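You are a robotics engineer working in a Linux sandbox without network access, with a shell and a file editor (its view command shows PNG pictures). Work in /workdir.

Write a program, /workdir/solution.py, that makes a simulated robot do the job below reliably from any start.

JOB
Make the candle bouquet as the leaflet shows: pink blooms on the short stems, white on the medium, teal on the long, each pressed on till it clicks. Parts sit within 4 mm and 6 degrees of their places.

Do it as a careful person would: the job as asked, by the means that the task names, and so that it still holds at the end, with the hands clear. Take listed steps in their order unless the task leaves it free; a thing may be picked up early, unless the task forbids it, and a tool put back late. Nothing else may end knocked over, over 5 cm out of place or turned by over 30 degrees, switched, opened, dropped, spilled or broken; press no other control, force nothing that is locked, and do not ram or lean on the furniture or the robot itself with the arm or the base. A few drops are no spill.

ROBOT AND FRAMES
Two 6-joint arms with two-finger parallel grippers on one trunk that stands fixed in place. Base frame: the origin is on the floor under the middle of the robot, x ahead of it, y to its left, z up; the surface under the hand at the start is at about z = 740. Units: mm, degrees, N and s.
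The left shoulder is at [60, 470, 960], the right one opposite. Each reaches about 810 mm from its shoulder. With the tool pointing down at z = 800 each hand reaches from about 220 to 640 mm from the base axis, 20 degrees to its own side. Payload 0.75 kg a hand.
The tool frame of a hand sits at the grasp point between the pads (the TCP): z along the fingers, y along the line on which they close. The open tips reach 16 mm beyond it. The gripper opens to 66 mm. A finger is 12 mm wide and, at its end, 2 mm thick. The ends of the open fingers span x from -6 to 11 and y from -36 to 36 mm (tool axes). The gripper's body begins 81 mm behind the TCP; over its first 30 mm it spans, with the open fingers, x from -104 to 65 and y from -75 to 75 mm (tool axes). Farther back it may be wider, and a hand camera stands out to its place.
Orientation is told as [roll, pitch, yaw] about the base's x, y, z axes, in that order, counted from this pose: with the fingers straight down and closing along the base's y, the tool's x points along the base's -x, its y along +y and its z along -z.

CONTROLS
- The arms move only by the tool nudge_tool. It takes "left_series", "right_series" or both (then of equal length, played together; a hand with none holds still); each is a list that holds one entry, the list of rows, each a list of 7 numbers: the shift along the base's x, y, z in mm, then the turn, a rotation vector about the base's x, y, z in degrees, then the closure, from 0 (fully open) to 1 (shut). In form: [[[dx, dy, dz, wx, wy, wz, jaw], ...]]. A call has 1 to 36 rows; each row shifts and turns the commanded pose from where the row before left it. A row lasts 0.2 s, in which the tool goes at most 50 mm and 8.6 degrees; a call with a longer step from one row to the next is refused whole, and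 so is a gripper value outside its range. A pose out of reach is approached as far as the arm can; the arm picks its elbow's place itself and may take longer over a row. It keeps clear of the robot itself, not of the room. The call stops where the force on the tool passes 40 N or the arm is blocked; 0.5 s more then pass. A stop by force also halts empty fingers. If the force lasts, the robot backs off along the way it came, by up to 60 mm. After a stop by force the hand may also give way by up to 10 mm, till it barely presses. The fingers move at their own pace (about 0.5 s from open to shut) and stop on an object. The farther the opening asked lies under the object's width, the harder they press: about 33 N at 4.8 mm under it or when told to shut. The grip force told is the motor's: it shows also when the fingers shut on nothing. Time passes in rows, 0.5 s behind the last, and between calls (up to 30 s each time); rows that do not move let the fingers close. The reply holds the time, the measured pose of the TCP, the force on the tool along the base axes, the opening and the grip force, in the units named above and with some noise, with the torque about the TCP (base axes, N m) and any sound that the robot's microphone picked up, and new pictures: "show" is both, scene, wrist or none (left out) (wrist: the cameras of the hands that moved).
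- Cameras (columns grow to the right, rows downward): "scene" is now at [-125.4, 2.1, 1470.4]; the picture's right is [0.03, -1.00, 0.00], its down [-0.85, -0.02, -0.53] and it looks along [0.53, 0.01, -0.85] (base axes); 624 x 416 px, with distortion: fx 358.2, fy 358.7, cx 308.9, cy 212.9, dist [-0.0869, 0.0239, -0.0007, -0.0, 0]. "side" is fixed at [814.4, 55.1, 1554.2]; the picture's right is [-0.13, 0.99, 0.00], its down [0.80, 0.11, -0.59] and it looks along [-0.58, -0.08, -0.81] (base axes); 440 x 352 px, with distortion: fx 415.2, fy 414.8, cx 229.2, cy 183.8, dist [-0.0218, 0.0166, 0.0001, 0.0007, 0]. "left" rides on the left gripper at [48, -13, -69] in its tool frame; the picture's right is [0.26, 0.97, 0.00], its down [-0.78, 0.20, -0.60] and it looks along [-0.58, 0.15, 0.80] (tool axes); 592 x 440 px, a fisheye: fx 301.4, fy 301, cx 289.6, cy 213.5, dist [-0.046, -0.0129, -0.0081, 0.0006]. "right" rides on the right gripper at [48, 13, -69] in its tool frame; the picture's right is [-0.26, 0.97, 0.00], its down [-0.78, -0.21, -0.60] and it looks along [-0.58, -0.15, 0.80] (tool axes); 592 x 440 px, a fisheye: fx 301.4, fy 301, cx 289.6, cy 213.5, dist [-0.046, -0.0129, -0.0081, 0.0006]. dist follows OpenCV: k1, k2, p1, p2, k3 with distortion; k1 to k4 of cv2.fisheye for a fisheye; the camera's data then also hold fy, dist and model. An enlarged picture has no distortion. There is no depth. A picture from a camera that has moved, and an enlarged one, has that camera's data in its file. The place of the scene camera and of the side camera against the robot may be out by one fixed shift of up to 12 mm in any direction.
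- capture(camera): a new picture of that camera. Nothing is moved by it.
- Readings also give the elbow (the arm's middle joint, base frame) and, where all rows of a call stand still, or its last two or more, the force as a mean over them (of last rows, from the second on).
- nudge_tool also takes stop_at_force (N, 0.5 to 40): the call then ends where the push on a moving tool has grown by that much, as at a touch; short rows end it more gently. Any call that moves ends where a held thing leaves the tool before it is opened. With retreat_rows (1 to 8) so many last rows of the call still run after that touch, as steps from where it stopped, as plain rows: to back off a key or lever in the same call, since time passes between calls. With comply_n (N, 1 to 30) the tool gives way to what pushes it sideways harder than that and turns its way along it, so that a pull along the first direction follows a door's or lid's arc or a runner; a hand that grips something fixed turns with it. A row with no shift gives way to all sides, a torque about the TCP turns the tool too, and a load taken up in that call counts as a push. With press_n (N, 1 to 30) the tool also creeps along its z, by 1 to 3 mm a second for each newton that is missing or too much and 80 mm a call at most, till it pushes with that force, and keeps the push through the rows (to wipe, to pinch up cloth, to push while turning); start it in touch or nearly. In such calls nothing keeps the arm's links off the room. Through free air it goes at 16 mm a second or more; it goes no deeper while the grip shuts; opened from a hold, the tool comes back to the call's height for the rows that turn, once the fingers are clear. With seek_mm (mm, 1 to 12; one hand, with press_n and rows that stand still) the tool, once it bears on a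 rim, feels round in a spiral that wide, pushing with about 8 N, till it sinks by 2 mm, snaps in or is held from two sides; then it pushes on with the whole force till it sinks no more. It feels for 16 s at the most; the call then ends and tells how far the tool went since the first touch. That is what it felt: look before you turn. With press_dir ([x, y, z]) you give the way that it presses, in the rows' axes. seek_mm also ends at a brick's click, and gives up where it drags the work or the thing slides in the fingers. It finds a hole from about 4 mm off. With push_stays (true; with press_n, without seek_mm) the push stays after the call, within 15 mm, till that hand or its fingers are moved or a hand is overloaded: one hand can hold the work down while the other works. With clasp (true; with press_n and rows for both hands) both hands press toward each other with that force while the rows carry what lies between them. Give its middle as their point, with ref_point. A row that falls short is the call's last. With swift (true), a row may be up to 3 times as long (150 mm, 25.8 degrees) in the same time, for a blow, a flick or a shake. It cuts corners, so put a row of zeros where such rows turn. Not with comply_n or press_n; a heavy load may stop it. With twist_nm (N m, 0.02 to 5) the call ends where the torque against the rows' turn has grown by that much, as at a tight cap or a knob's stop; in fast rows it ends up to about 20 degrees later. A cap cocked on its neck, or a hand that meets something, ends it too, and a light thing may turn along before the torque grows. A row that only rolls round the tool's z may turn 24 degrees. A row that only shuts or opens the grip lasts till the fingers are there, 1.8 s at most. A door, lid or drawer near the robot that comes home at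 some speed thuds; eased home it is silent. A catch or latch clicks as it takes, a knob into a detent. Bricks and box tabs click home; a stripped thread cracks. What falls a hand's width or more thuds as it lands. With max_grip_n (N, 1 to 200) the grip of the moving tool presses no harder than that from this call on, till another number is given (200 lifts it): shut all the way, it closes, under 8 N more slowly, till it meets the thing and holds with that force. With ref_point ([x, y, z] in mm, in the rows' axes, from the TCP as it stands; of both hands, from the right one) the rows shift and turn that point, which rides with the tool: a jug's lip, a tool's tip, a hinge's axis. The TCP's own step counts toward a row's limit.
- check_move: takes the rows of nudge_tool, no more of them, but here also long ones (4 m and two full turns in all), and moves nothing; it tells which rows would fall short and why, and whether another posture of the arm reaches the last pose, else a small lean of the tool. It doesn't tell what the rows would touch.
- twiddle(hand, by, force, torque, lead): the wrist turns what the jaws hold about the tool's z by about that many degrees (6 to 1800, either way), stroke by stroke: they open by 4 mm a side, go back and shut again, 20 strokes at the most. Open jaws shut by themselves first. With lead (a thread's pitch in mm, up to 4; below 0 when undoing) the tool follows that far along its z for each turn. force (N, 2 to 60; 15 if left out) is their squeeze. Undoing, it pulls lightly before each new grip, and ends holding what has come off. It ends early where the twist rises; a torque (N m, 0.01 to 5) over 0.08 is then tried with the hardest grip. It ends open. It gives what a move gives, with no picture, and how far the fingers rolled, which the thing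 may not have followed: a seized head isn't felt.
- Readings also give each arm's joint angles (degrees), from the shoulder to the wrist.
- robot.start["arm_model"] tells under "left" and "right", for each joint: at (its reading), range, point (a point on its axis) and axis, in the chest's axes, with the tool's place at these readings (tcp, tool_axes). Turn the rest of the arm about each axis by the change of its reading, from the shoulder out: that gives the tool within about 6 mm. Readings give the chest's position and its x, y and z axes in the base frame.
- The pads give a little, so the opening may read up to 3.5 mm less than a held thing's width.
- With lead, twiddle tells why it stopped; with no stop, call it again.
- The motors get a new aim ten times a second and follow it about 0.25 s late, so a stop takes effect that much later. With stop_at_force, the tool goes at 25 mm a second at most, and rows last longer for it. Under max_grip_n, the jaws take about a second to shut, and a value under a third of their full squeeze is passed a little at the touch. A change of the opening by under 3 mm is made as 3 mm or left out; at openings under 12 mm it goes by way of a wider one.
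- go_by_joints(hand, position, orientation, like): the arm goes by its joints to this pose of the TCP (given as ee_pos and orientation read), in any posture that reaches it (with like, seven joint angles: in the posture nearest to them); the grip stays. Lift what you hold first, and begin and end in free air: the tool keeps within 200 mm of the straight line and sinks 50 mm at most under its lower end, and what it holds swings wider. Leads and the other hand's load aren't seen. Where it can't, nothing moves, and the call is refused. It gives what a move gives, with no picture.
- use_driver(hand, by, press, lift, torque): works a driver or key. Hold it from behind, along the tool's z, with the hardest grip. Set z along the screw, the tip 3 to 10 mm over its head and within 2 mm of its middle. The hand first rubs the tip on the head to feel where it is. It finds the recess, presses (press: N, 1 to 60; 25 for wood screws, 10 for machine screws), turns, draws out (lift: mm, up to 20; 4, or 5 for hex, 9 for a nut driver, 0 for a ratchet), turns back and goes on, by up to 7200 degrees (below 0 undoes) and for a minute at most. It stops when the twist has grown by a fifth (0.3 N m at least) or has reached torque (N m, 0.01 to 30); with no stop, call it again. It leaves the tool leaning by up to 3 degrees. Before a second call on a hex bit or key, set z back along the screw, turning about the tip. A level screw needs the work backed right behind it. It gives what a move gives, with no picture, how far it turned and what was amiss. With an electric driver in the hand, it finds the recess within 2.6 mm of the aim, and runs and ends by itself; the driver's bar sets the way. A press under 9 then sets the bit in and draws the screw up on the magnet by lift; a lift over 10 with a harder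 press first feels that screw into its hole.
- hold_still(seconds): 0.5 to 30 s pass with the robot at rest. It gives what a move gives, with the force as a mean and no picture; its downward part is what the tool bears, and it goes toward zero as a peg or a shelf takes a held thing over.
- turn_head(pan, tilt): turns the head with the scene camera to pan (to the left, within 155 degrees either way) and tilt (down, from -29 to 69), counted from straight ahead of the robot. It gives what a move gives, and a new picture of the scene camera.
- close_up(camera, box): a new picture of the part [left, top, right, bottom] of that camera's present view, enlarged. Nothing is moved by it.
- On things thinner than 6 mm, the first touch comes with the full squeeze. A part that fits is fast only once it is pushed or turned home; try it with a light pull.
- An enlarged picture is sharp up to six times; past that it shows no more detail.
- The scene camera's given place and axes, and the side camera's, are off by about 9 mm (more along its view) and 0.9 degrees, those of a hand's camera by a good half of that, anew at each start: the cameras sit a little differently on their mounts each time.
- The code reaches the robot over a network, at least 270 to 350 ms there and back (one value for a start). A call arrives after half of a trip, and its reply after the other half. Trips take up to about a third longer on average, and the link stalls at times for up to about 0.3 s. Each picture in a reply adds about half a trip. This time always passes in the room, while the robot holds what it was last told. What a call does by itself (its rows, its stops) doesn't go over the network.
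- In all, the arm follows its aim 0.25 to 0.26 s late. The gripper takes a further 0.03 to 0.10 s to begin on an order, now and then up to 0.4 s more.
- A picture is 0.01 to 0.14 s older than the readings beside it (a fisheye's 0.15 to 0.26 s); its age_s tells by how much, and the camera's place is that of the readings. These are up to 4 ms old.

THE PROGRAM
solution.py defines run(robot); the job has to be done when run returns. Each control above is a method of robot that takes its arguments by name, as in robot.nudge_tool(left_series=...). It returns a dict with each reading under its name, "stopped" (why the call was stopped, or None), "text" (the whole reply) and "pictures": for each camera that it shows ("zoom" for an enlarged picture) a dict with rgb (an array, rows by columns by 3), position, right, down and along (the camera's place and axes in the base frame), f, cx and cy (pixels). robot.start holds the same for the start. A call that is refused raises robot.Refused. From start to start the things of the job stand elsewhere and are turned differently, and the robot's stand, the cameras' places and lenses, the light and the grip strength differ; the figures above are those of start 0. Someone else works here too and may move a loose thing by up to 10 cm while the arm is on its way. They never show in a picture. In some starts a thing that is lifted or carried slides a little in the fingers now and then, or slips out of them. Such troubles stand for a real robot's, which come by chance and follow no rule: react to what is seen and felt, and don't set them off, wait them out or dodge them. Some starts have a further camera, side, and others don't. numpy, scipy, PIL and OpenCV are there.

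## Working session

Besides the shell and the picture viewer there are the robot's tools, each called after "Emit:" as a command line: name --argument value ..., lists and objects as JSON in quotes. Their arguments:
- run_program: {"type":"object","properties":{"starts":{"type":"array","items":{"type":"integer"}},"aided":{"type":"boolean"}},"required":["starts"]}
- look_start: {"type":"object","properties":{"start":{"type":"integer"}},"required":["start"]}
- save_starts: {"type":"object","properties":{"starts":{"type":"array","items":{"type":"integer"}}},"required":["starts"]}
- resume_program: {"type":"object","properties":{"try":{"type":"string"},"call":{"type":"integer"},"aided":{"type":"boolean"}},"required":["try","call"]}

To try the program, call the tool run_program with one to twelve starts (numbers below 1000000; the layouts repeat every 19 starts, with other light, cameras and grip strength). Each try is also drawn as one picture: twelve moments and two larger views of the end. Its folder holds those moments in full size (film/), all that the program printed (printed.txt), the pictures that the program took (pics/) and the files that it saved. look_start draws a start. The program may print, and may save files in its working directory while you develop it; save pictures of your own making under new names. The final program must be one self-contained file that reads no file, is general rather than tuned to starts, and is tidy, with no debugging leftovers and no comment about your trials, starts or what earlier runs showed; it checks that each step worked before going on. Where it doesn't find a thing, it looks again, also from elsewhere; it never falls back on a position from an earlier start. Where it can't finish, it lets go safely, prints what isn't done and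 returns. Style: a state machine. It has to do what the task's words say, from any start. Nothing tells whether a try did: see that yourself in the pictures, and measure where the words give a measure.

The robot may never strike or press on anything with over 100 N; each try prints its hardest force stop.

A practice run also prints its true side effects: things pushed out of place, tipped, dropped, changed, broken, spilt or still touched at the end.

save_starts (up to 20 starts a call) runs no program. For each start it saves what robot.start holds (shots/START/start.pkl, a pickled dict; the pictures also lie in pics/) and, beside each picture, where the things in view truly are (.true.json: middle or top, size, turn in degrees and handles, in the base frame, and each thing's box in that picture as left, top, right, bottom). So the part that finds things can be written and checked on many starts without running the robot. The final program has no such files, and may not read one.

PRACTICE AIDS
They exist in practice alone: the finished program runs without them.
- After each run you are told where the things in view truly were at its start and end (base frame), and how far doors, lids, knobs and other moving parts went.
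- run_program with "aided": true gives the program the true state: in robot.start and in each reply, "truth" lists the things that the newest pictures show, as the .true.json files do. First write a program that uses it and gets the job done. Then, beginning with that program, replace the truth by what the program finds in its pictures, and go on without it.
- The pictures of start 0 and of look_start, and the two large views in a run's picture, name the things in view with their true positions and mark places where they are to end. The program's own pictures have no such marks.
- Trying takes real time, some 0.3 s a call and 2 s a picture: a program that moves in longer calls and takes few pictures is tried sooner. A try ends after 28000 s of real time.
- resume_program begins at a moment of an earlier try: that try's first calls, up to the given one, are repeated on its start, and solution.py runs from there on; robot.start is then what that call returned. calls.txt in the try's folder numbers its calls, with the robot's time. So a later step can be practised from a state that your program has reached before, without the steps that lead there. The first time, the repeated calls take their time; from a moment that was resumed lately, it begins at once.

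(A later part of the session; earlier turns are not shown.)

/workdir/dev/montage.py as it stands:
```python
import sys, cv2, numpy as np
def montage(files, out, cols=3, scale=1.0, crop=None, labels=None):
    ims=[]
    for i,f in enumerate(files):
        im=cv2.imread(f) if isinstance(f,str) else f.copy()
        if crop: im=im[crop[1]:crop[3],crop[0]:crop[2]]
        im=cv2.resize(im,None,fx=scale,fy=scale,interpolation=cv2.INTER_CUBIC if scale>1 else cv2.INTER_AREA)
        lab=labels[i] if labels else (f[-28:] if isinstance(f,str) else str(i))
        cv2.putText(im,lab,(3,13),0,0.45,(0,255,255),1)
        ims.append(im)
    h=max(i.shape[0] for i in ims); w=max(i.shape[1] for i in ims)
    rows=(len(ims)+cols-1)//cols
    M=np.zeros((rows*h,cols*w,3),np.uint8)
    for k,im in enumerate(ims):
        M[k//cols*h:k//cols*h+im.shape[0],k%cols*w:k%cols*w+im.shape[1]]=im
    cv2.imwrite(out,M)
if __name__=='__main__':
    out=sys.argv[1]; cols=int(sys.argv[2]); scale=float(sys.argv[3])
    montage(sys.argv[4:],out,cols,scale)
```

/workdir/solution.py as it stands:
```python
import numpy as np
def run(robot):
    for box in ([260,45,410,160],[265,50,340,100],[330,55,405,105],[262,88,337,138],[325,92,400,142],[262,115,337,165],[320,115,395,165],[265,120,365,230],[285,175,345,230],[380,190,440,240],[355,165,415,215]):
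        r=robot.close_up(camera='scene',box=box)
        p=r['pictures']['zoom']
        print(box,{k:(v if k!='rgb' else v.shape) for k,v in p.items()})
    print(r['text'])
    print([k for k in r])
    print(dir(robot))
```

View /workdir/dev/m.png

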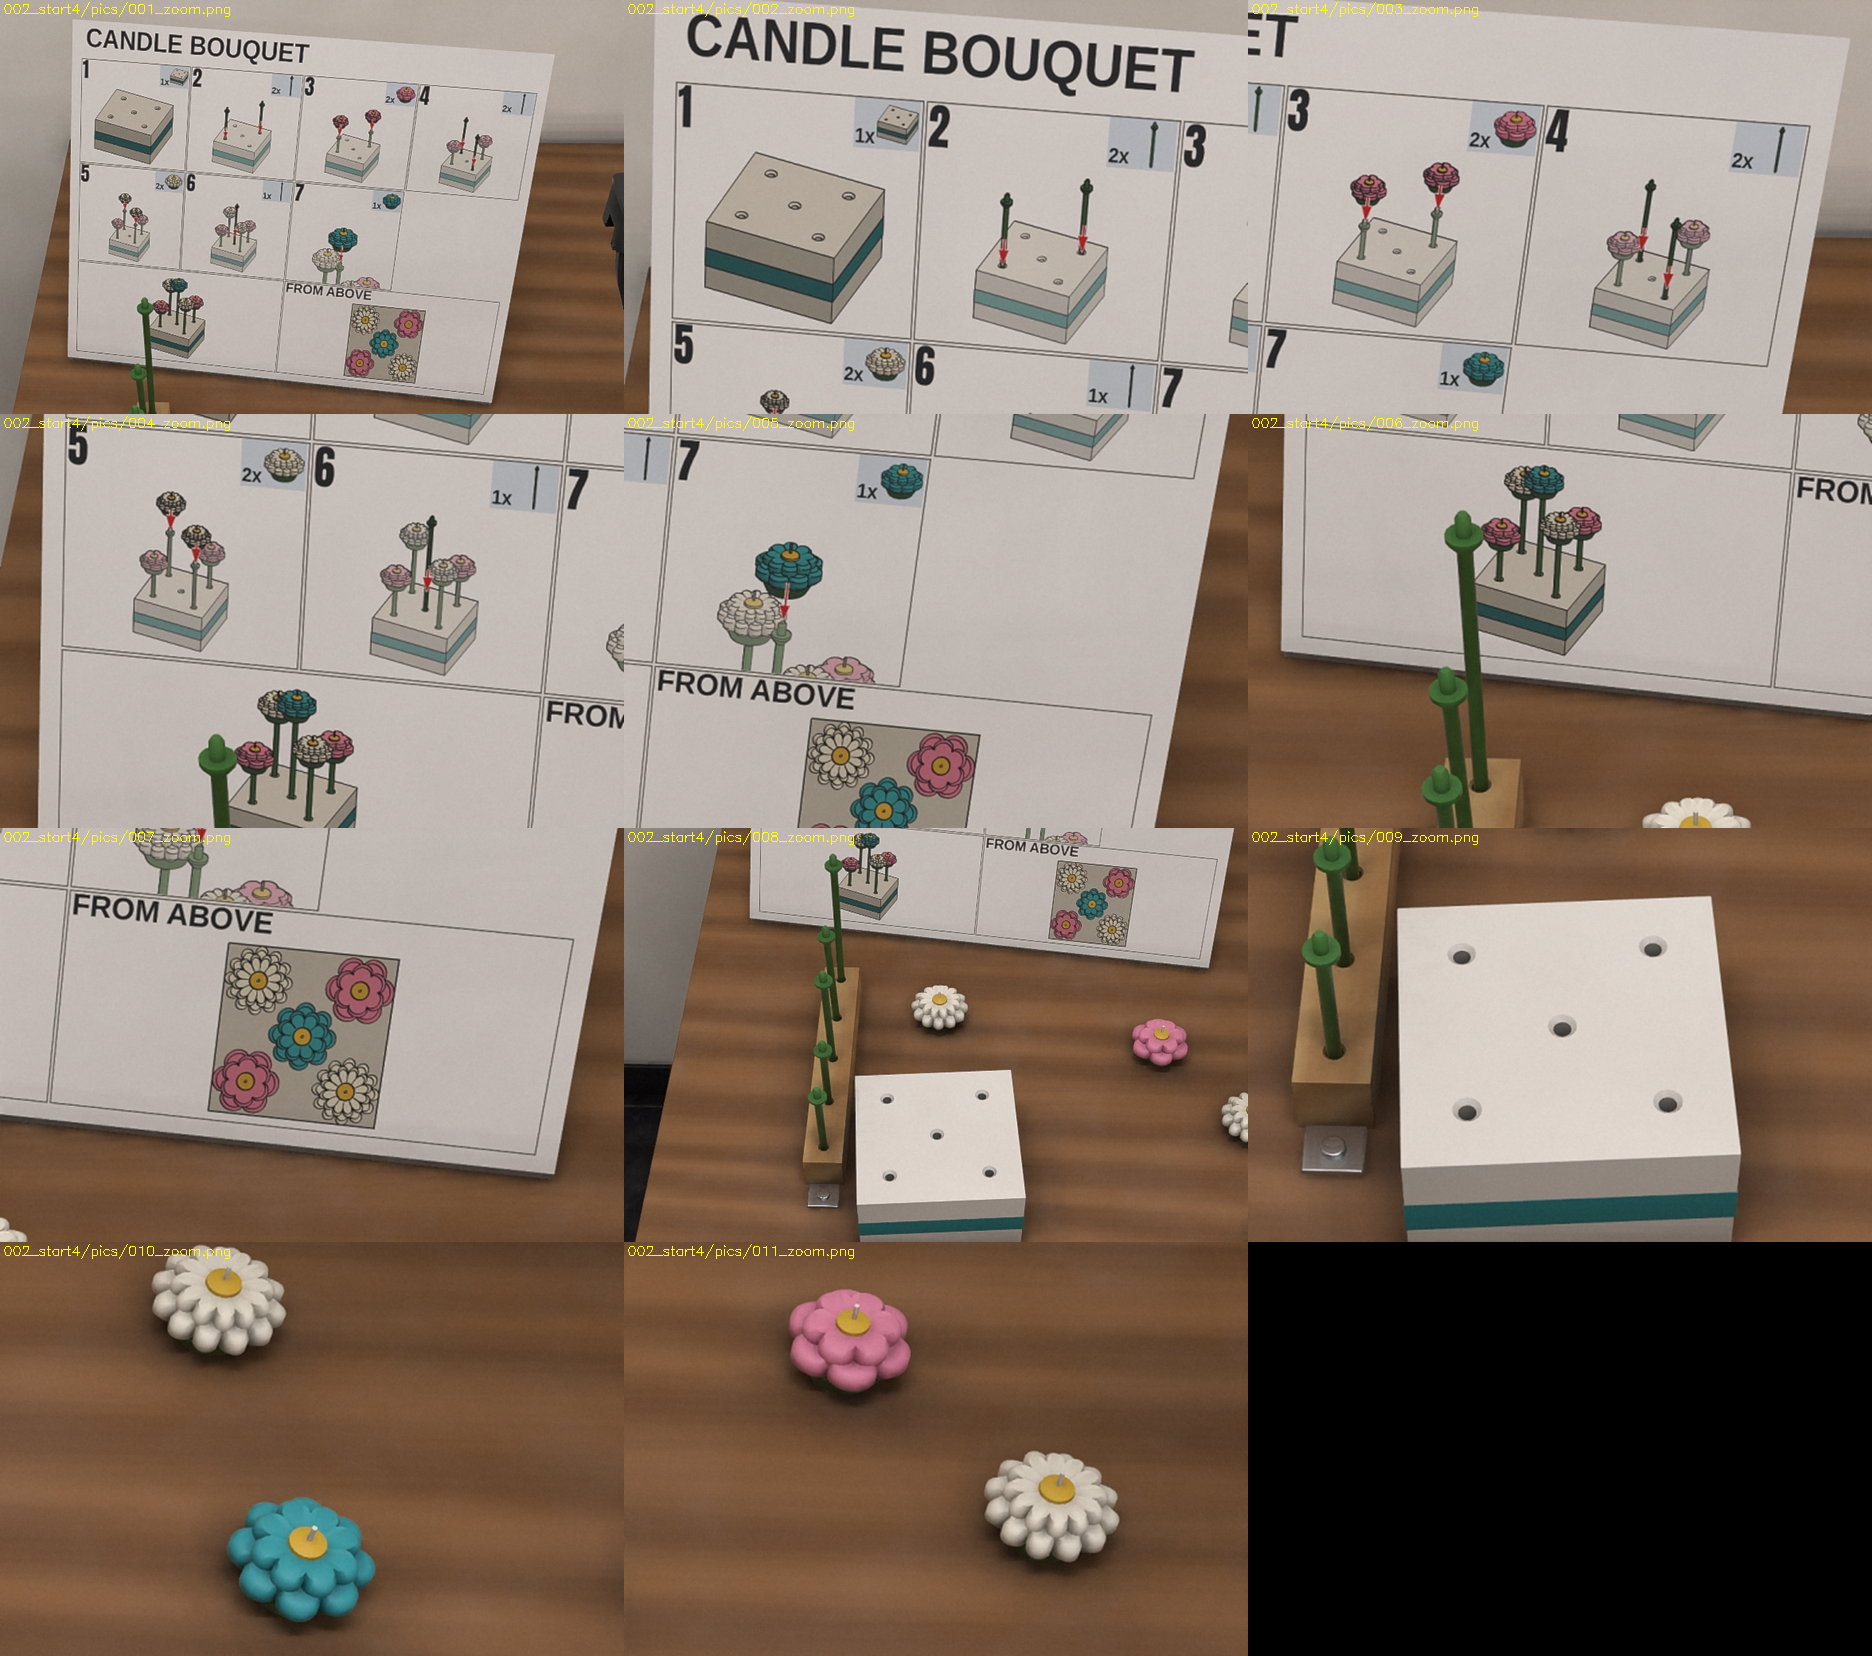

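```bash
cd /workdir
cat > dev/base.py <<'E'
import numpy as np, cv2, pickle
from scipy.spatial.transform import Rotation as Rot
np.set_printoptions(precision=1, suppress=True, linewidth=200)
R0=np.diag([-1.,1,-1])
def rot(v): return Rot.from_rotvec(np.radians(v)).as_matrix()
def rotvec(R): return np.degrees(Rot.from_matrix(R).as_rotvec())
def ori(az,tilt): return rot([0,0,az])@rot([0,-tilt,0])@R0
def pose(r,h): return np.array(r[h+'_ee_pos']), Rot.from_euler('xyz',r[h+'_orientation'],degrees=True).as_matrix()@R0
class Bot:
    def __init__(s,robot):
        s.robot=robot; s.r=robot.start
        s.cmd={h:pose(s.r,h) for h in ('left','right')}
        s.jaw={h:(0. if s.r[h+'_grip_width']>60 else 1.) for h in ('left','right')}
    def rows(s,h,p,R,step=30,turn=6,hold=0):
        p0,Rc=s.cmd[h]; d=np.array(p,float)-p0; w=rotvec(R@Rc.T)
        n=max(1,int(np.ceil(max(np.linalg.norm(d)/step,np.linalg.norm(w)/turn))))
        return [[*(d/n),*(w/n),s.jaw[h]]]*n+[[0]*6+[s.jaw[h]]]*hold
    def go(s,h,p,R=None,step=30,turn=6,hold=0,tag='',**kw):
        if R is None: R=s.cmd[h][1]
        rows=[[float(x) for x in r] for r in s.rows(h,p,R,step,turn,hold)]
        while rows:
            k=dict(kw) if len(rows)<=36 else {}
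            s.r=s.robot.nudge_tool(**{h+'_series':[rows[:36]]},**k); rows=rows[36:]
        s.cmd[h]=(np.array(p,float),R); s.log(h,tag); return s.r
    def by(s,h,d,**kw): return s.go(h,s.cmd[h][0]+np.array(d),**kw)
    def log(s,h,tag=''):
        p,R=pose(s.r,h)
        print(f"{tag} t={s.r['time_s']} cmd",s.cmd[h][0],'err',p-s.cmd[h][0],'rot',rotvec(R@s.cmd[h][1].T),'F',s.r[h+'_force'],'w',s.r[h+'_grip_width'],s.r['stopped'] or '')
E
cat > dev/e1.py <<'E'
def run(robot):
    b=Bot(robot); h='right'
    for i in range(2): b.by(h,[0,0,0],tag='zero')
    print(b.r['text'])
    b.go(h,[400,-100,950],ori(45,30),tag='go')
    b.by(h,[0,0,0],tag='zero',hold=3)
    print(b.r['text'])
    for ax in range(3):
        for d in (1,1,1,2,5,10,-1,-1,-1,-2,-5,-10):
            v=np.zeros(3); v[ax]=d
            b.by(h,v,tag=f'ax{ax} {d}')
    print(robot.check_move(right_series=[[[400,300,0,0,0,0,0]]])['text'])
    b.go('left',[400,200,980],ori(-60,60),tag='go',show='both')
    robot.close_up(camera='side',box=[80,50,300,230])
    robot.close_up(camera='side',box=[230,30,440,230])
    robot.close_up(camera='scene',box=[300,50,500,200])
E
cat dev/base.py dev/e1.py > solution.py
```

```text
(no output)
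```

Emit:
run_program --starts '[4]' --aided true

```text
start 4: the program ran to its end; ended at 51 s after 45 calls; force stops 0; side effects: none; picture: runs/003_start4/film.png
truly, at the start (base frame, mm): planter block middle [401.0, 23.0, 770.0], turned -176.0 degrees; short stem middle [410.0, 110.0, 792.0], turned -90.0 degrees; short stem middle [455.0, 110.0, 792.0], turned -90.0 degrees; medium stem middle [499.0, 110.0, 807.0], turned -90.0 degrees; medium stem middle [546.0, 111.0, 807.0], turned -90.0 degrees; long stem middle [592.0, 109.0, 822.0], turned -90.0 degrees; pink bloom candle middle [340.0, -376.0, 753.0], turned 100.0 degrees; pink bloom candle middle [538.0, -159.0, 753.0], turned -121.0 degrees; white bloom candle middle [459.0, -225.0, 753.0], turned -50.0 degrees; white bloom candle middle [574.0, 25.0, 753.0], turned -61.0 degrees; teal bloom candle middle [348.0, -238.0, 753.0], turned -147.0 degrees
truly, at the end (base frame, mm): planter block middle [401.0, 23.0, 770.0], turned -176.0 degrees; short stem middle [410.0, 110.0, 792.0], turned -90.0 degrees; short stem middle [455.0, 110.0, 792.0], turned -90.0 degrees; medium stem middle [499.0, 110.0, 807.0], turned -90.0 degrees; medium stem middle [546.0, 111.0, 807.0], turned -90.0 degrees; long stem middle [592.0, 109.0, 822.0], turned -90.0 degrees; pink bloom candle middle [340.0, -376.0, 753.0], turned 100.0 degrees; pink bloom candle middle [538.0, -159.0, 753.0], turned -121.0 degrees; white bloom candle middle [459.0, -225.0, 753.0], turned -50.0 degrees; white bloom candle middle [574.0, 25.0, 753.0], turned -61.0 degrees; teal bloom candle middle [348.0, -238.0, 753.0], turned -147.0 degrees; bouquet leaflet middle [760.0, -17.0, 873.0], turned -98.0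 degrees
 0.2] F [1.9, 0.9, -2.7] w 66.0 
ax1 2 t=23.4 cmd [400. -95. 950.] err [-1.6 -3.3 -8.9] rot [-0.5  1.   0.2] F [-1.3, -1.3, -3.5] w 66.0 
ax1 5 t=24.5 cmd [400. -90. 950.] err [-1.1 -2.5 -1.9] rot [0.1 0.5 0.1] F [-4.2, -5.6, -0.5] w 66.0 
ax1 10 t=25.6 cmd [400. -80. 950.] err [-1.2 -3.5 -1.8] rot [0.1 0.5 0.1] F [-3.5, -5.4, -0.4] w 66.0 
ax1 -1 t=26.6 cmd [400. -81. 950.] err [-1.  -2.4 -1.9] rot [0.1 0.5 0.1] F [-3.8, -6.2, -0.8] w 66.0 
ax1 -1 t=27.8 cmd [400. -82. 950.] err [-1.  -1.4 -1.9] rot [0.1 0.5 0.1] F [0.1, -0.4, 0.2] w 66.0 
ax1 -1 t=28.9 cmd [400. -83. 950.] err [-1.  -0.3 -1.9] rot [0.1 0.5 0.1] F [3.2, 3.7, 1.9] w 66.0 
ax1 -2 t=29.9 cmd [400. -85. 950.] err [-0.6  0.7 -2.6] rot [0.  0.6 0.2] F [2.8, 5.0, 0.8] w 66.0 
ax1 -5 t=31.0 cmd [400. -90. 950.] err [-0.5  0.9 -8.2] rot [-0.5  1.   0.2] F [5.4, 7.2, -1.1] w 66.0 
ax1 -10 t=32.0 cmd [ 400. -100.  950.] err [-1.   0.2 -8.5] rot [-0.5  1.   0.2] F [5.4, 6.1, -0.2] w 66.0 
ax2 1 t=33.1 cmd [ 400. -100.  951.] err [-1.6 -0.2 -7.9] rot [-0.4  0.9  0.2] F [4.9, 6.3, -1.3] w 66.0 
ax2 1 t=34.1 cmd [ 400. -100.  952.] err [-1.6 -0.2 -8.9] rot [-0.4  0.9  0.2] F [5.1, 5.9, -1.4] w 66.0 
ax2 1 t=35.3 cmd [ 400. -100.  953.] err [ -1.9  -0.6 -10.1] rot [-0.5  1.   0.2] F [3.1, 3.0, -2.7] w 66.0 
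ax2 2 t=36.3 cmd [ 400. -100.  955.] err [ -2.6  -1.2 -12.7] rot [-0.7  1.2  0.3] F [1.5, 2.8, -4.4] w 66.0 
ax2 5 t=37.4 cmd [ 400. -100.  960.] err [ -3.1  -2.1 -14. ] rot [-1.   1.4  0.3] F [0.9, 1.4, -4.1] w 66.0 
ax2 10 t=38.4 cmd [ 400. -100.  970.] err [ -3.7  -2.6 -13.5] rot [-0.9  1.4  0.3] F [-0.7, 0.9, -4.9] w 66.0 
ax2 -1 t=39.5 cmd [ 400. -100.  969.] err [ -3.6  -2.6 -12.5] rot [-0.9  1.4  0.3] F [1.3, 1.5, -2.9] w 66.0 
ax2 -1 t=40.6 cmd [ 400. -100.  968.] err [ -3.3  -2.2 -11.2] rot [-0.8  1.3  0.3] F [1.0, 1.6, -1.1] w 66.0 
ax2 -1 t=41.6 cmd [ 400. -100.  967.] err [-2.9 -1.7 -9.8] rot [-0.7  1.2  0.3] F [1.1, 0.9, -1.1] w 66.0 
ax2 -2 t=42.6 cmd [ 400. -100.  965.] err [-2.5 -1.3 -7.5] rot [-0.5  1.1  0.3] F [0.9, 1.0, -0.9] w 66.0 
ax2 -5 t=43.9 cmd [ 400. -100.  960.] err [-1.1  0.1 -1.8] rot [0.1 0.5 0.2] F [3.1, 3.9, 1.4] w 66.0 
ax2 -10 t=45.0 cmd [ 400. -100.  950.] err [-1.4  0.   3.9] rot [0.4 0.2 0.3] F [1.1, 0.8, 2.8] w 66.0 
right hand would fall short: row 1 (row 1: the arm is stretched; short by 316.0 mm and 0.0 degrees; no clear posture reaches the last pose from here)
go t=49.5 cmd [400. 200. 980.] err [-8.6  2.8 -0.3] rot [ 0.3 -0.1  0.1] F [-5.1, 2.8, 0.2] w 66.0
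```

```bash
cd /workdir; head -c 6500 runs/003_start4/printed.txt | cut -c1-400; ls runs/003_start4/pics; python3 dev/montage.py dev/m.png 3 1 runs/003_start4/pics/*zoom.png $(ls runs/003_start4/pics/*.png | grep -v -e zoom -e 000_)
```

```text
zero t=0.9 cmd [ 400.6 -257.7 1026.7] err [0. 0. 0.] rot [0. 0. 0.] F [0.0, -0.9, -1.1] w 66.0 
zero t=1.9 cmd [ 400.6 -257.7 1026.7] err [0. 0. 0.] rot [0. 0. 0.] F [-1.0, -0.9, -0.4] w 66.0 
time_s: 1.9
left_ee_pos: [367.3, 661.6, 997.7]
left_orientation: [-0.9, 1.4, 0.1]
left_force: [2.1, 1.2, 1.0]
left_mean force: [1.72, 0.94, 0.87]
left_torque: [-0.04, 0.11, -0.05]
left_grip_width: 66.0
left_gripper_force: 0.1
left_joint angles: [-32.0, 2.7, 0.0, 98.7, 0.0, 80.2, -31.9]
left_elbow: [123.1, 509.0, 1257.0]
right_ee_pos: [400.6, -257.7, 1026.7]
right_orientation: [-0.5, 0.9, 0.2]
right_force: [-1.0, -0.9, -0.4]
right_mean force: [-0.49, -0.71, -0.16]
right_torque: [0.07, -0.06, 0.01]
right_grip_width: 66.0
right_gripper_force: 0.1
right_joint angles: [31.9, 9.0, 0.0, 84.9, 0.0, 87.1, 31.7]
right_elbow: [149.9, -413.9, 1247.0]
right joints allow a turn about the tool's z of: [140.0, -200.0]
chest position: [-0.1, 0.2, 960.0]
chest axes: [[1.0, 0.0, 0.0], [0.0, 1.0, 0.0], [0.0, 0.0, 1.0]]
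head pan, tilt: [2.6, 54.6]
go t=4.9 cmd [ 400. -100.  950.] err [0.5 0.1 3.8] rot [ 0.6  0.2 -0.1] F [-0.3, 0.5, 3.0] w 66.0 
zero t=6.5 cmd [ 400. -100.  950.] err [0.2 0.2 3.4] rot [0.5 0.1 0.1] F [1.0, 1.4, 3.8] w 66.0 
time_s: 6.5
left_ee_pos: [367.3, 661.6, 997.7]
left_orientation: [-0.9, 1.4, 0.1]
left_force: [0.9, 0.8, 1.0]
left_mean force: [1.63, 1.08, 0.84]
left_torque: [-0.01, 0.12, 0.0]
left_grip_width: 66.0
left_gripper_force: 0.1
left_joint angles: [-32.0, 2.7, 0.0, 98.7, 0.0, 80.2, -31.9]
left_elbow: [123.1, 509.0, 1257.0]
right_ee_pos: [400.2, -99.8, 953.4]
right_orientation: [0.5, -30.3, 44.8]
right_force: [1.0, 1.4, 3.8]
right_mean force: [0.93, 1.42, 2.35]
right_torque: [-0.14, 0.07, 0.01]
right_grip_width: 66.0
right_gripper_force: 0.0
right_joint angles: [47.8, 12.8, 0.0, 99.4, -1.6, 37.6, 3.8]
right_elbow: [143.9, -378.0, 1238.9]
right joints allow a turn about the tool's z of: [170.0, -180.0]
chest position: [-0.1, 0.2, 960.0]
chest axes: [[1.0, 0.0, 0.0], [0.0, 1.0, 0.0], [0.0, 0.0, 1.0]]
head pan, tilt: [2.6, 54.6]
ax0 1 t=7.5 cmd [ 401. -100.  950.] err [-0.8  0.2  3.4] rot [0.5 0.1 0.2] F [-0.2, 0.4, 2.6] w 66.0 
ax0 1 t=8.6 cmd [ 402. -100.  950.] err [-1.9  0.6  2.2] rot [0.4 0.2 0.3] F [-0.5, -0.4, 1.4] w 66.0 
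ax0 1 t=9.6 cmd [ 403. -100.  950.] err [-2.2 -0.1  2.3] rot [0.4 0.2 0.3] F [-0.9, -0.3, 1.2] w 66.0 
ax0 2 t=10.7 cmd [ 405. -100.  950.] err [-3.1 -1.5 -0.8] rot [0.2 0.4 0.1] F [-4.1, -4.9, -0.7] w 66.0 
ax0 5 t=11.7 cmd [ 410. -100.  950.] err [-3.3 -2.1 -1.2] rot [0.1 0.5 0.1] F [-5.7, -4.9, -1.6] w 66.0 
ax0 10 t=12.8 cmd [ 420. -100.  950.] err [-3.3 -2.7 -1.1] rot [0.1 0.5 0.1] F [-4.6, -5.8, -1.1] w 66.0 
ax0 -1 t=13.8 cmd [ 419. -100.  950.] err [-2.3 -2.6 -1. ] rot [0.1 0.5 0.1] F [-5.0, -5.2, -0.9] w 66.0 
ax0 -1 t=14.9 cmd [ 418. -100.  950.] err [-1.3 -2.6 -1. ] rot [0.1 0.5 0.1] F [-2.4, -3.4, 0.9] w 66.0 
ax0 -1 t=16.0 cmd [ 417. -100.  950.] err [-0.3 -2.6 -1. ] rot [0.1 0.5 0.1] F [-2.5, -3.0, 0.1] w 66.0 
ax0 -2 t=17.1 cmd [ 415. -100.  950.] err [ 0.3 -0.6 -0.8] rot [0.2 0.5 0.2] F [2.3, 2.1, 1.3] w 66.0 
ax0 -5 t=18.1 cmd [ 410. -100.  950.] err [ 0.9 -0.6 -5.4] rot [-0.2  0.8  0.1] F [4.6, 5.6, 1.0] w 66.0 
ax0 -10 t=19.2 cmd [ 400. -100.  950.] err [ 0.8 -0.7 -8.7] rot [-0.5  1.1  0.1] F [6.9, 6.9, -1.4] w 66.0 
ax1 1 t=20.3 cmd [400. -99. 950.] err [ 0.2 -1.3 -9.1] rot [-0.5  1.1  0.1] F [5.0, 5.0, -0.6] w 66.0 
ax1 1 t=21.3 cmd [400. -98. 950.] err [-0.2 -1.5 -8.9] rot [-0.5  1.   0.2] F [2.1, 1.1, -2.7] w 66.0 
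ax1 1 t=22.4 cmd [400. -97. 950.] err [-1.1 -2.1 -8.9] rot [-0.5  1.   0.2] F [1.9, 0.9, -2.7] w 66.0 
ax1 2 t=23.4 cmd [400. -95. 950.] err [-1.6 -3.3 -8.9] rot [-0.5  1.   0.2] F [-1.3, -1.3, -3.5] w 66.0 
ax1 5 t=24.5 cmd [400. -90. 950.] err [-1.1 -2.5 -1.9] rot [0.1 0.5 0.1] F [-4.2, -5.6, -0.5] w 66.0 
ax1 10 t=25.6 cmd [400. -80. 950.] err [-1.2 -3.5 -1.8] rot [0.1 0.5 0.1] F [-3.5, -5.4, -0.4] w 66.0 
ax1 -1 t=26.6 cmd [400. -81. 950.] err [-1.  -2.4 -1.9] rot [0.1 0.5 0.1] F [-3.8, -6.2, -0.8] w 66.0 
ax1 -1 t=27.8 cmd [400. -82. 950.] err [-1.  -1.4 -1.9] rot [0.1 0.5 0.1] F [0.1, -0.4, 0.2] w 66.0 
ax1 -1 t=28.9 cmd [400. -83. 950.] err [-1.  -0.3 -1.9] rot [0.1 0.5 0.1] F [3.2, 3.7, 1.9] w 66.0 
ax1 -2 t=29.9 cmd [400. -85. 950.] err [-0.6  0.7 -2.6] rot [0.  0.6 0.2] F [2.8, 5.0, 0.8] w 66.0 
ax1 -5 t=31.0 cmd [400. -90. 950.] err [-0.5  0.9 -8.2] rot [-0.5  1.   0.2] F [5.4, 7.2, -1.1] w 66.0 
ax1 -10 t=32.0 cmd [ 400. -100.  950.] err [-1.   0.2 -8.5] rot [-0.5  1.   0.2] F [5.4, 6.1, -0.2] w 66.0 
ax2 1 t=33.1 cmd [ 400. -100.  951.] err [-1.6 -0.2 -7.9] rot [-0.4  0.9  0.2] F [4.9, 6.3, -1.3] w 66.0 
ax2 1 t=34.1 cmd [ 400. -100.  952.] err [-1.6 -0.2 -8.9] rot [-0.4  0.9  0.2] F [5.1, 5.9, -1.4] w 66.0 
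ax2 1 t=35.3 cmd [ 400. -100.  953.] err [ -1.9  -0.6 -10.1] rot [-0.5  1.   0.2] F [3.1, 3.0, -2.7] w 66.0 
ax2 2 t=36.3 cmd [ 400. -100.  955.] err [ -2.6  -1.2 -12.7] rot [-0.7  1.2  0.3] F [1.5, 2.8, -4.4] w 66.0 
ax2 5 t=37.4 cmd [ 400. -100.  960.] err [ -3.1  -2.1 -14. ] rot [-1.   1.4  0.3] F [0.9, 1.4, -4.1] w 66.0 
ax2 10 t=38.4 cmd [ 400. -100.  970.] err [ -3.7  -2.6 -13.5] rot [-0.9  1.4  0.3] F [-0.7, 0.9, -4.9] w 66.0 
ax2 -1 t=39.5 cmd [ 400. -100.  969.] err [ -3.6  -2.6 -12.5] rot [-0.9  1.4  0.3] F [1.3, 1.5, -2.9] w 66.0 
ax2 -1 t=40.6 cmd [ 400. -100.  968.] err [ -3.3  -2.2 -11.2] rot [-0.8  1.3  0.3] F [1.0, 1.6, -1.1] w 66.0 
ax2 -1 t=41.6 cmd [ 400. -100.  967.] err [-2.9 -1.7 -9.8] rot [-0.7  1.2  0.3] F [1.1, 0.9, -1.1] w 66.0 
ax2 -2 t=42.6 cmd [ 400. -100.  965.] err [-2.5 -1.3 -7.5] rot [-0.5  1.1  0.3] F [0.9, 1.0, -0.9] w 66.0 
ax2 -5 t=43.9 cmd [ 400. -100.  960.] err [-1.1  0.1 -1.8] rot [0.1 0.5 0.2] F [3.1, 3.9, 1.4] w 66.0 
ax2 -10 t=45.0 cmd [ 400. -100.  950.] err [-1.4  0.   3.9] rot [0.4 0.2 0.3] F [1.1, 0.8, 2.8] w 66.0 
right hand would fall short: row 1 (row 1: the arm is stretched; short by 316.0 mm and 0.0 degrees; no clear posture reaches the last pose from here)
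go t=49.5 cmd [400. 200. 980.] err [-8.6  2.8 -0.3] rot [ 0.3 -0.1  0.1] F [-5.1, 2.8, 0.2] w 66.0 
000_left.json
000_left.png
000_right.json
000_right.png
000_scene.json
000_scene.png
000_side.json
000_side.png
050_left.json
050_left.png
050_scene.json
050_scene.png
051_zoom.json
051_zoom.png
052_zoom.json
052_zoom.png
053_zoom.json
053_zoom.png
```

View /workdir/dev/m.png

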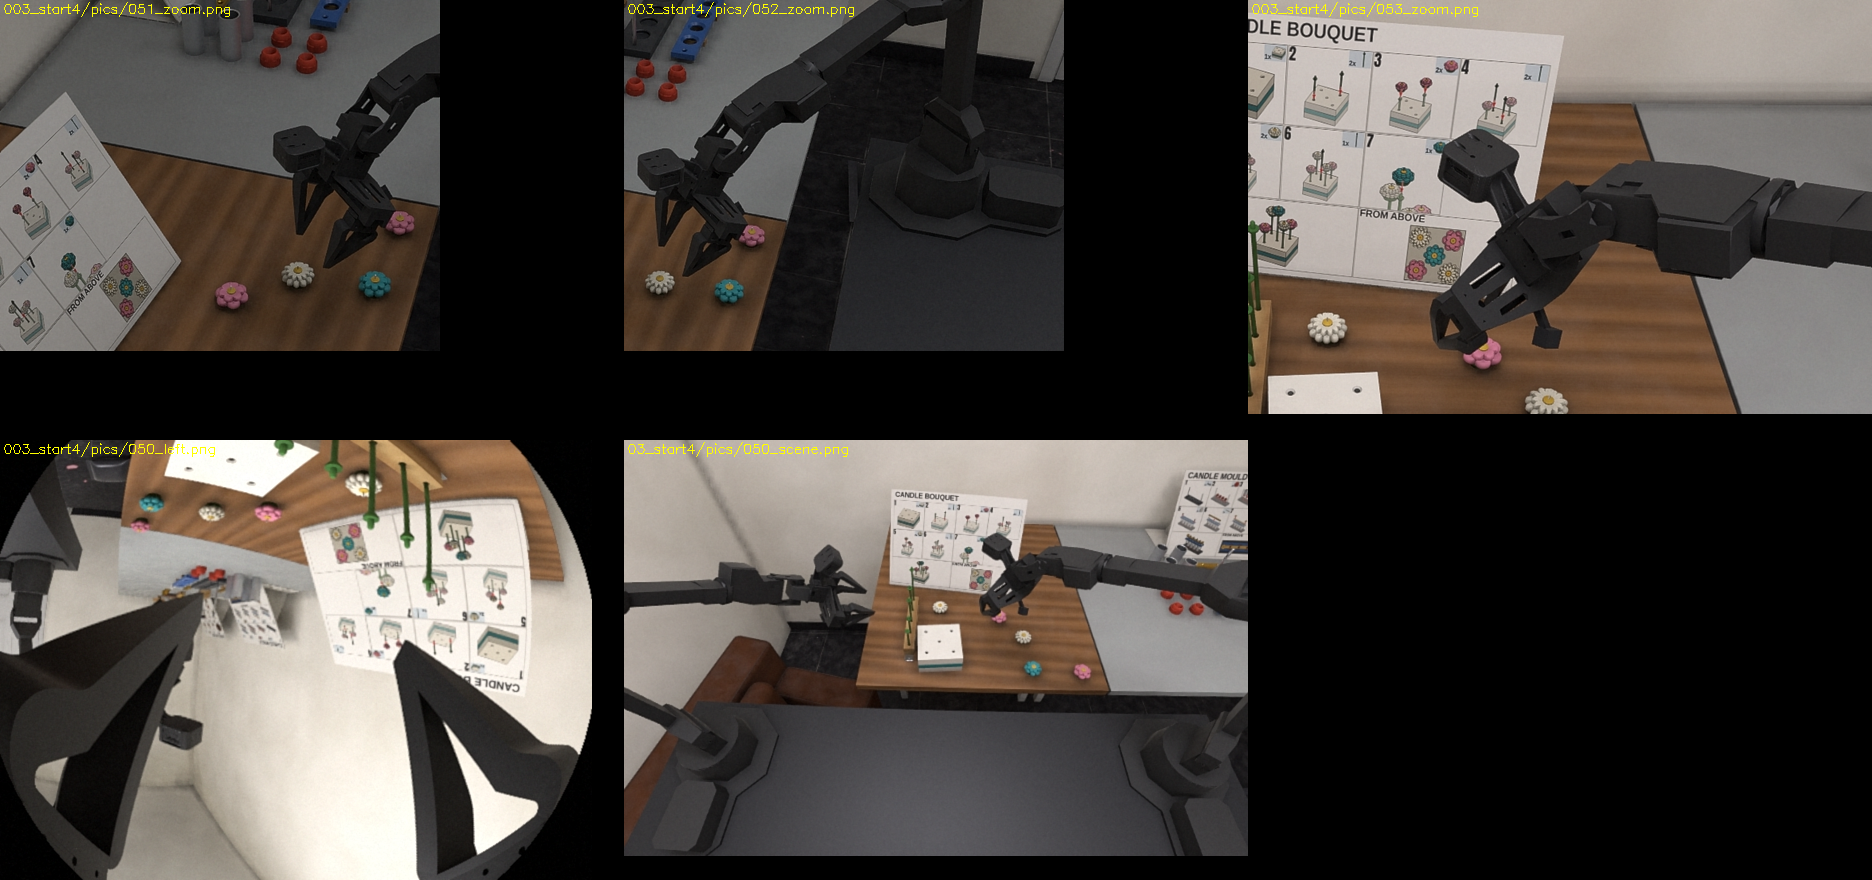

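```bash
cd /workdir; cat >> dev/base.py <<'E'
SH={'left':np.array([60.,470,960]),'right':np.array([60.,-470,960])}
def radial(h,p): return np.degrees(np.arctan2(p[1]-SH[h][1],p[0]-SH[h][0]))
def zoom_at(robot,h,pic,P,half=50):
    u=project(pic,np.array(P,float)[None])[0]
    H,W=pic['rgb'].shape[:2]; hy=half*H/W
    x=np.clip(u[0],half,W-half); y=np.clip(u[1],hy,H-hy)
    return robot.close_up(camera=h,box=[int(x-half),int(y-hy),int(x+half),int(y+hy)])['pictures']['zoom']
def camR(pic): return np.array([pic['right'],pic['down'],pic['along']],float).T
def proj_cam(pic,X):
    X=np.atleast_2d(X); f=pic['f']; fy=pic.get('fy',f); m=pic.get('model'); k=pic.get('dist')
    if m=='fisheye':
        r=np.hypot(X[:,0],X[:,1])+1e-9; t=np.arctan2(r,X[:,2]); t2=t*t
        s=t*(1+t2*(k[0]+t2*(k[1]+t2*(k[2]+t2*k[3]))))/r; x,y=X[:,0]*s,X[:,1]*s
    else:
        x,y=X[:,0]/X[:,2],X[:,1]/X[:,2]
        if m=='radial':
            r2=x*x+y*y; s=1+r2*(k[0]+r2*(k[1]+r2*k[4]))
            x,y=x*s+2*k[2]*x*y+k[3]*(r2+2*x*x),y*s+k[2]*(r2+2*y*y)+2*k[3]*x*y
    return np.c_[f*x+pic['cx'],fy*y+pic['cy']]
def project(pic,P): return proj_cam(pic,(np.atleast_2d(P)-np.array(pic['position']))@camR(pic))
def rays_cam(pic,u):
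    u=np.atleast_2d(u).astype(float); f=pic['f']; fy=pic.get('fy',f); m=pic.get('model'); k=pic.get('dist')
    x,y=(u[:,0]-pic['cx'])/f,(u[:,1]-pic['cy'])/fy
    if m=='fisheye':
        d=np.hypot(x,y)+1e-9; t=d.copy()
        for _ in range(12):
            t2=t*t; t=d/(1+t2*(k[0]+t2*(k[1]+t2*(k[2]+t2*k[3]))))
        return np.c_[x/d*np.sin(t),y/d*np.sin(t),np.cos(t)]
    if m=='radial':
        x,y=cv2.undistortPoints(np.c_[x,y][:,None],np.eye(3),np.array(k,float))[:,0].T
    v=np.c_[x,y,np.ones_like(x)]; return v/np.linalg.norm(v,axis=1)[:,None]
E
cat > dev/e2.py <<'E'
def run(robot):
    b=Bot(robot); h='left'; log=[]
    T={t['name']:t for t in robot.start['truth']} if isinstance(robot.start['truth'],list) else robot.start['truth']
    print(str(robot.start['truth'])[:300])
    B=np.array([449,43,800.])
    b.go('right',[300,-300,1050],ori(20,0))
    az=radial(h,B); u=np.array([np.cos(np.radians(az)),np.sin(np.radians(az)),0]); v=np.array([-u[1],u[0],0]); Z=np.array([0,0,1.])
    def shot(p,R,tag):
        r=b.go(h,p,R,hold=2,show='wrist',tag=tag)
        log.append(dict(tag=tag,r={k:v for k,v in r.items() if k!='truth'},cmd=b.cmd[h]))
        return r['pictures'][h]
    b.go(h,B+Z*200-u*20,ori(az,0))
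    shot(B+Z*140+u*10,ori(az,0),'t0')
    for i,d in enumerate([v*10,-v*10,-v*10,v*10,u*15,-u*15,Z*20,-Z*20]):
        shot(b.cmd[h][0]+d,b.cmd[h][1],f'small{i}')
    for da in (-25,25):
        shot(B+Z*140+u*10,ori(az+da,0),f'az{da}')
    for t in (-15,15,30):
        shot(B+Z*(140 if t<20 else 120)-u*t*1.5,ori(az,t),f't{t}')
    for da in (-25,25):
        shot(B+Z*135-u*45,ori(az+da,22),f't22az{da}')
    shot(B+Z*140+u*10,ori(az,0),'t0')
    pic=shot(B+Z*70+u*10,ori(az,0),'low')
    zoom_at(robot,h,pic,B,60)
    b.go(h,B+Z*200)
    S=np.array([310,160,815.])
    b.go(h,S+[0,70,150],ori(-90,45)); pic=shot(S+[0,30,20],ori(-90,45),'stem')
    zoom_at(robot,h,pic,S+[0,0,15],70); zoom_at(robot,h,pic,S+[0,0,-35],70)
    b.go(h,S+[0,70,150])
    h='right'; P=np.array([321,-149,753.]); a=radial(h,P)
    b.go(h,P+[0,0,150],ori(a,45)); pic=shot(P+[-10,-12,35],ori(a,45),'bloom')
    zoom_at(robot,h,pic,P,100)
    pickle.dump(log,open('log.pkl','wb'))
E
cat dev/base.py dev/e2.py > solution.py
```

```text
(no output)
```

Emit:
run_program --starts '[18]' --aided true

```text
start 18: the program ran to its end; ended at 55 s after 30 calls; force stops 0; side effects: none; picture: runs/004_start18/film.png
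truly, at the start (base frame, mm): planter block middle [449.0, 43.0, 770.0], turned 159.0 degrees; short stem middle [310.0, 160.0, 792.0], turned -90.0 degrees; short stem middle [355.0, 160.0, 792.0], turned -90.0 degrees; medium stem middle [399.0, 160.0, 807.0], turned -90.0 degrees; medium stem middle [445.0, 161.0, 807.0], turned -90.0 degrees; long stem middle [492.0, 159.0, 822.0], turned -90.0 degrees; pink bloom candle middle [271.0, 49.0, 753.0], turned 70.0 degrees; pink bloom candle middle [439.0, -317.0, 753.0], turned 119.0 degrees; white bloom candle middle [268.0, -51.0, 753.0], turned -11.0 degrees; white bloom candle middle [292.0, -250.0, 753.0], turned 85.0 degrees; teal bloom candle middle [321.0, -149.0, 753.0], turned 96.0 degrees; bouquet leaflet middle [655.0, 5.0, 873.0], turned -89.0 degrees
truly, at the end (base frame, mm): planter block middle [449.0, 43.0, 770.0], turned 159.0 degrees; short stem middle [310.0, 160.0, 792.0], turned -90.0 degrees; short stem middle [355.0, 160.0, 792.0], turned -90.0 degrees; medium stem middle [399.0, 160.0, 807.0], turned -90.0 degrees; medium stem middle [445.0, 161.0, 807.0], turned -90.0 degrees; long stem middle [492.0, 159.0, 822.0], turned -90.0 degrees; pink bloom candle middle [271.0, 49.0, 753.0], turned 70.0 degrees; pink bloom candle middle [439.0, -317.0, 753.0], turned 119.0 degrees; white bloom candle middle [268.0, -51.0, 753.0], turned -11.0 degrees; white bloom candle middle [292.0, -250.0, 753.0], turned 85.0 degrees; teal bloom candle middle [321.0, -149.0, 753.0], turned 96.0 degrees; bouquet leaflet middle [655.0, 5.0, 873.0], turned -89.0 degrees
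0.9] w 66.0 
small0 t=7.5 cmd [463.1  42.3 940. ] err [-15.5  15.2  29.3] rot [0.  1.  1.3] F [-1.0, 0.9, 0.5] w 66.0 
small1 t=9.1 cmd [455.7  35.6 940. ] err [-14.6  15.5  20.1] rot [0.6 1.5 1. ] F [3.4, -3.3, 0.0] w 66.0 
small2 t=10.7 cmd [448.3  28.9 940. ] err [-14.3  14.8  26.1] rot [0. 1. 1.] F [-1.8, 1.0, -0.7] w 66.0 
small3 t=12.3 cmd [455.7  35.6 940. ] err [-14.6  14.8  28.5] rot [-0.2  0.9  1.1] F [-2.1, 2.6, 0.4] w 66.0 
small4 t=13.4 cmd [465.8  24.5 940. ] err [-24.7  25.9  28.5] rot [-0.2  0.9  1.1] F [-2.1, 2.1, -0.8] w 66.0 
small5 t=15.0 cmd [455.7  35.6 940. ] err [-25.4  25.9  16. ] rot [1.  2.  1.1] F [10.5, -12.5, 2.7] w 66.0 
small6 t=16.6 cmd [455.7  35.6 960. ] err [-25.3  26.2  29. ] rot [-0.2  0.9  1.1] F [-8.9, 9.2, -3.8] w 66.0 
small7 t=18.2 cmd [455.7  35.6 940. ] err [-25.2  26.1  14.7] rot [0.9 1.9 1.1] F [11.8, -12.9, 1.9] w 66.0 
az-25 t=20.6 cmd [455.7  35.6 940. ] err [-26.2  25.4  19.7] rot [0.7 2.1 1.2] F [7.5, -8.1, 1.2] w 66.0 
az25 t=23.7 cmd [455.7  35.6 940. ] err [-25.3  26.7  16.4] rot [0.6 1.4 0.9] F [-0.5, 1.6, -3.6] w 66.0 
t-15 t=25.1 cmd [464.2  26.4 940. ] err [-33.2  32.6  29.3] rot [-6.5 -8.4 19.1] F [-3.9, 3.3, -0.3] w 66.0 
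t15 t=27.6 cmd [433.8  59.6 940. ] err [-34.2  33.7  20.8] rot [-12.   -0.5  17.3] F [5.6, -6.6, -0.3] w 66.0 
t30 t=29.6 cmd [418.7  76.3 920. ] err [-34.2  34.   22.5] rot [-15.2   2.5  14.7] F [4.4, -5.4, -1.3] w 66.0 
t22az-25 t=32.0 cmd [418.7  76.3 935. ] err [-35.9  35.3  29.2] rot [-13.1   6.8  16.3] F [-5.1, 3.2, -0.3] w 66.0 
t22az25 t=35.2 cmd [418.7  76.3 935. ] err [-33.2  36.5  29.4] rot [-13.   -6.   16.5] F [-3.6, 4.5, -1.0] w 66.0 
t0 t=37.8 cmd [455.7  35.6 940. ] err [-34.   34.8  28.3] rot [-9.6 -4.7 18.8] F [-6.2, 7.2, -1.1] w 66.0 
low t=39.7 cmd [455.7  35.6 870. ] err [-33.9  34.5  33.1] rot [-9.9 -4.9 18.7] F [1.0, -0.4, 2.8] w 66.0 
 t=42.1 cmd [ 449.   43. 1000.] err [-33.   33.2  15.2] rot [-8.5 -3.8 18.6] F [1.0, -1.1, -2.6] w 66.0 
 t=45.2 cmd [310. 230. 965.] err [-30.6  33.3  30.4] rot [-10.4  16.3  11.4] F [4.1, -1.4, -0.7] w 66.0 
stem t=47.4 cmd [310. 190. 835.] err [-31.3  34.1  36. ] rot [-11.2  15.8  11.2] F [0.8, -0.4, 2.1] w 66.0 
 t=50.3 cmd [310. 230. 965.] err [-34.1  33.8  28.2] rot [-10.8  17.   11.4] F [0.0, -0.9, -3.5] w 66.0 
 t=53.1 cmd [ 321. -149.  903.] err [ 0.1 -2.9 10.9] rot [-0.1  1.1 -0.1] F [1.6, -0.1, 2.8] w 66.0 
bloom t=54.2 cmd [ 311. -161.  788.] err [  9.9   9.4 120.1] rot [ 0.   1.3 -0.6] F [2.2, 0.0, 2.9] w 66.0
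```

```bash
cd /workdir; head -5 runs/004_start18/printed.txt | cut -c1-400; ls runs/004_start18; python3 - <<'E'
import pickle
L=pickle.load(open('runs/004_start18/log.pkl','rb'))
for i in (0,5,11):
    print(L[i]['tag'], L[i]['r']['text'][:1500]); print([k for k in L[i]['r']])
E
python3 dev/montage.py dev/m.png 4 0.8 $(ls runs/004_start18/pics/*.png | grep -v -e 000_ | sed -n '1p;10,30p')
```

```text
[{'name': 'planter block', 'centre': [449.0, 43.0, 770.0], 'size': [120.0, 120.0, 60.0], 'yaw': 159.0, 'tilt': 0, 'foot_top_z': [740.0, 800.0]}, {'name': 'short stem', 'centre': [310.0, 160.0, 792.0], 'size': [14.0, 14.0, 94.0], 'yaw': -90.0, 'tilt': 0, 'foot_top_z': [745.0, 839.0]}, {'name': 'short
 t=2.3 cmd [ 300. -300. 1050.] err [2.7 3.2 4.5] rot [ 0.7  0.2 -0.3] F [4.1, 3.4, 2.3] w 66.0 
 t=4.7 cmd [ 435.5   57.8 1000. ] err [-3.7  2.1  0.1] rot [-0.1  0.9  1.3] F [-3.3, 5.1, -2.2] w 66.0 
t0 t=6.0 cmd [455.7  35.6 940. ] err [-16.2  15.8  29.7] rot [0.2 1.1 1.3] F [-3.1, 2.9, 0.9] w 66.0 
small0 t=7.5 cmd [463.1  42.3 940. ] err [-15.5  15.2  29.3] rot [0.  1.  1.3] F [-1.0, 0.9, 0.5] w 66.0 
calls.txt
film
film.png
log.pkl
pics
printed.txt
solution.py
t0 time_s: 6.0
left_ee_pos: [439.5, 51.4, 969.7]
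left_orientation: [-0.7, 0.9, -46.4]
left_force: [-3.1, 2.9, 0.9]
left_torque: [0.23, 0.09, 0.0]
left_grip_width: 66.0
left_gripper_force: 0.0
left_joint angles: [47.6, 57.1, 0.0, 14.1, 0.8, 109.7, 1.4]
left_elbow: [252.2, 260.0, 1073.2]
left hand out of reach, approached as far as the arm can: row 2 (row 2: the arm is stretched; short by 12.0 mm and 0.0 degrees)
right_ee_pos: [302.3, -297.0, 1054.4]
right_orientation: [0.7, 0.1, 19.7]
right_force: [4.9, 2.7, 1.1]
right_torque: [0.07, -0.19, -0.03]
right_grip_width: 66.0
right_gripper_force: 0.0
right_joint angles: [35.1, -11.6, 0.0, 103.9, 0.7, 87.8, 15.3]
right_elbow: [58.1, -471.1, 1265.9]
left joints allow a turn about the tool's z of: [170.0, -170.0]
chest position: [-0.2, 0.0, 960.0]
chest axes: [[1.0, 0.0, 0.0], [0.0, 1.0, 0.0], [0.0, 0.0, 1.0]]
head pan, tilt: [5.5, 55.6]
['stopped', 'text', 'time_s', 'left_ee_pos', 'left_orientation', 'left_force', 'left_torque', 'left_grip_width', 'left_gripper_force', 'left_joint angles', 'left_elbow', 'left hand out of reach, approached as far as the arm can', 'right_ee_pos', 'right_orientation', 'right_force', 'right_torque', 'right_grip_width', 'right_gripper_force', 'right_joint angles', 'right_elbow', "left joints allow a turn about the tool's z of", 'chest position', 'chest axes', 'head pan, tilt', 'pictures']
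small4 time_s: 13.4
left_ee_pos: [441.1, 50.4, 968.5]
left_orientation: [-0.8, 0.5, -46.6]
left_force: [-2.1, 2.1, -0.8]
left_torque: [-0.09, -0.17, 0.0]
left_grip_width: 66.0
left_gripper_force: 0.1
left_joint angles: [47.5, 57.4, 0.0, 13.7, 0.8, 109.4, 1.2]
left_elbow: [252.0, 259.9, 1071.0]
left hand out of reach, approached as far as the arm can: row 1 (row 1: the arm is stretched; short by 15.0 mm and 0.0 degrees)
right_ee_pos: [302.3, -297.0, 1054.4]
right_orientation: [0.7, 0.1, 19.7]
right_force: [4.1, 3.4, 1.4]
right_torque: [0.05, -0.17, -0.02]
right_grip_width: 66.0
right_gripper_force: 0.1
right_joint angles: [35.1, -11.6, 0.0, 103.9, 0.7, 87.8, 15.3]
right_elbow: [58.1, -471.1, 1265.9]
left joints allow a turn about the tool's z of: [170.0, -170.0]
chest position: [-0.2, 0.0, 960.0]
chest axes: [[1.0, 0.0, 0.0], [0.0, 1.0, 0.0], [0.0, 0.0, 1.0]]
head pan, tilt: [5.5, 55.6]
['stopped', 'text', 'time_s', 'left_ee_pos', 'left_orientation', 'left_force', 'left_torque', 'left_grip_width', 'left_gripper_force', 'left_joint angles', 'left_elbow', 'left hand out of reach, approached as far as the arm can', 'right_ee_pos', 'right_orientation', 'right_force', 'right_torque', 'right_grip_width', 'right_gripper_force', 'right_joint angles', 'right_elbow', "left joints allow a turn about the tool's z of", 'chest position', 'chest axes', 'head pan, tilt', 'pictures']
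t-15 time_s: 25.1
left_ee_pos: [431.0, 59.0, 969.3]
left_orientation: [0.1, 4.4, -28.5]
left_force: [-3.9, 3.3, -0.3]
left_torque: [-0.07, -0.19, -0.01]
left_grip_width: 66.0
left_gripper_force: 0.0
left_joint angles: [47.5, 56.5, 0.0, 15.5, 1.4, 112.3, 19.4]
left_elbow: [251.1, 260.9, 1076.2]
left hand out of reach, approached as far as the arm can: row 2 (row 2: the arm is stretched; short by 3.0 mm and 4.0 degrees)
right_ee_pos: [302.2, -297.0, 1054.4]
right_orientation: [0.7, 0.2, 19.7]
right_force: [4.1, 4.0, 1.9]
right_torque: [0.09, -0.19, 0.0]
right_grip_width: 66.0
right_gripper_force: 0.1
right_joint angles: [35.1, -11.6, 0.0, 103.9, 0.7, 87.8, 15.3]
right_elbow: [58.1, -471.1, 1265.9]
left joints allow a turn about the tool's z of: [190.0, -150.0]
chest position: [-0.2, 0.0, 960.0]
chest axes: [[1.0, 0.0, 0.0], [0.0, 1.0, 0.0], [0.0, 0.0, 1.0]]
head pan, tilt: [5.5, 55.6]
['stopped', 'text', 'time_s', 'left_ee_pos', 'left_orientation', 'left_force', 'left_torque', 'left_grip_width', 'left_gripper_force', 'left_joint angles', 'left_elbow', 'left hand out of reach, approached as far as the arm can', 'right_ee_pos', 'right_orientation', 'right_force', 'right_torque', 'right_grip_width', 'right_gripper_force', 'right_joint angles', 'right_elbow', "left joints allow a turn about the tool's z of", 'chest position', 'chest axes', 'head pan, tilt', 'pictures']
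```

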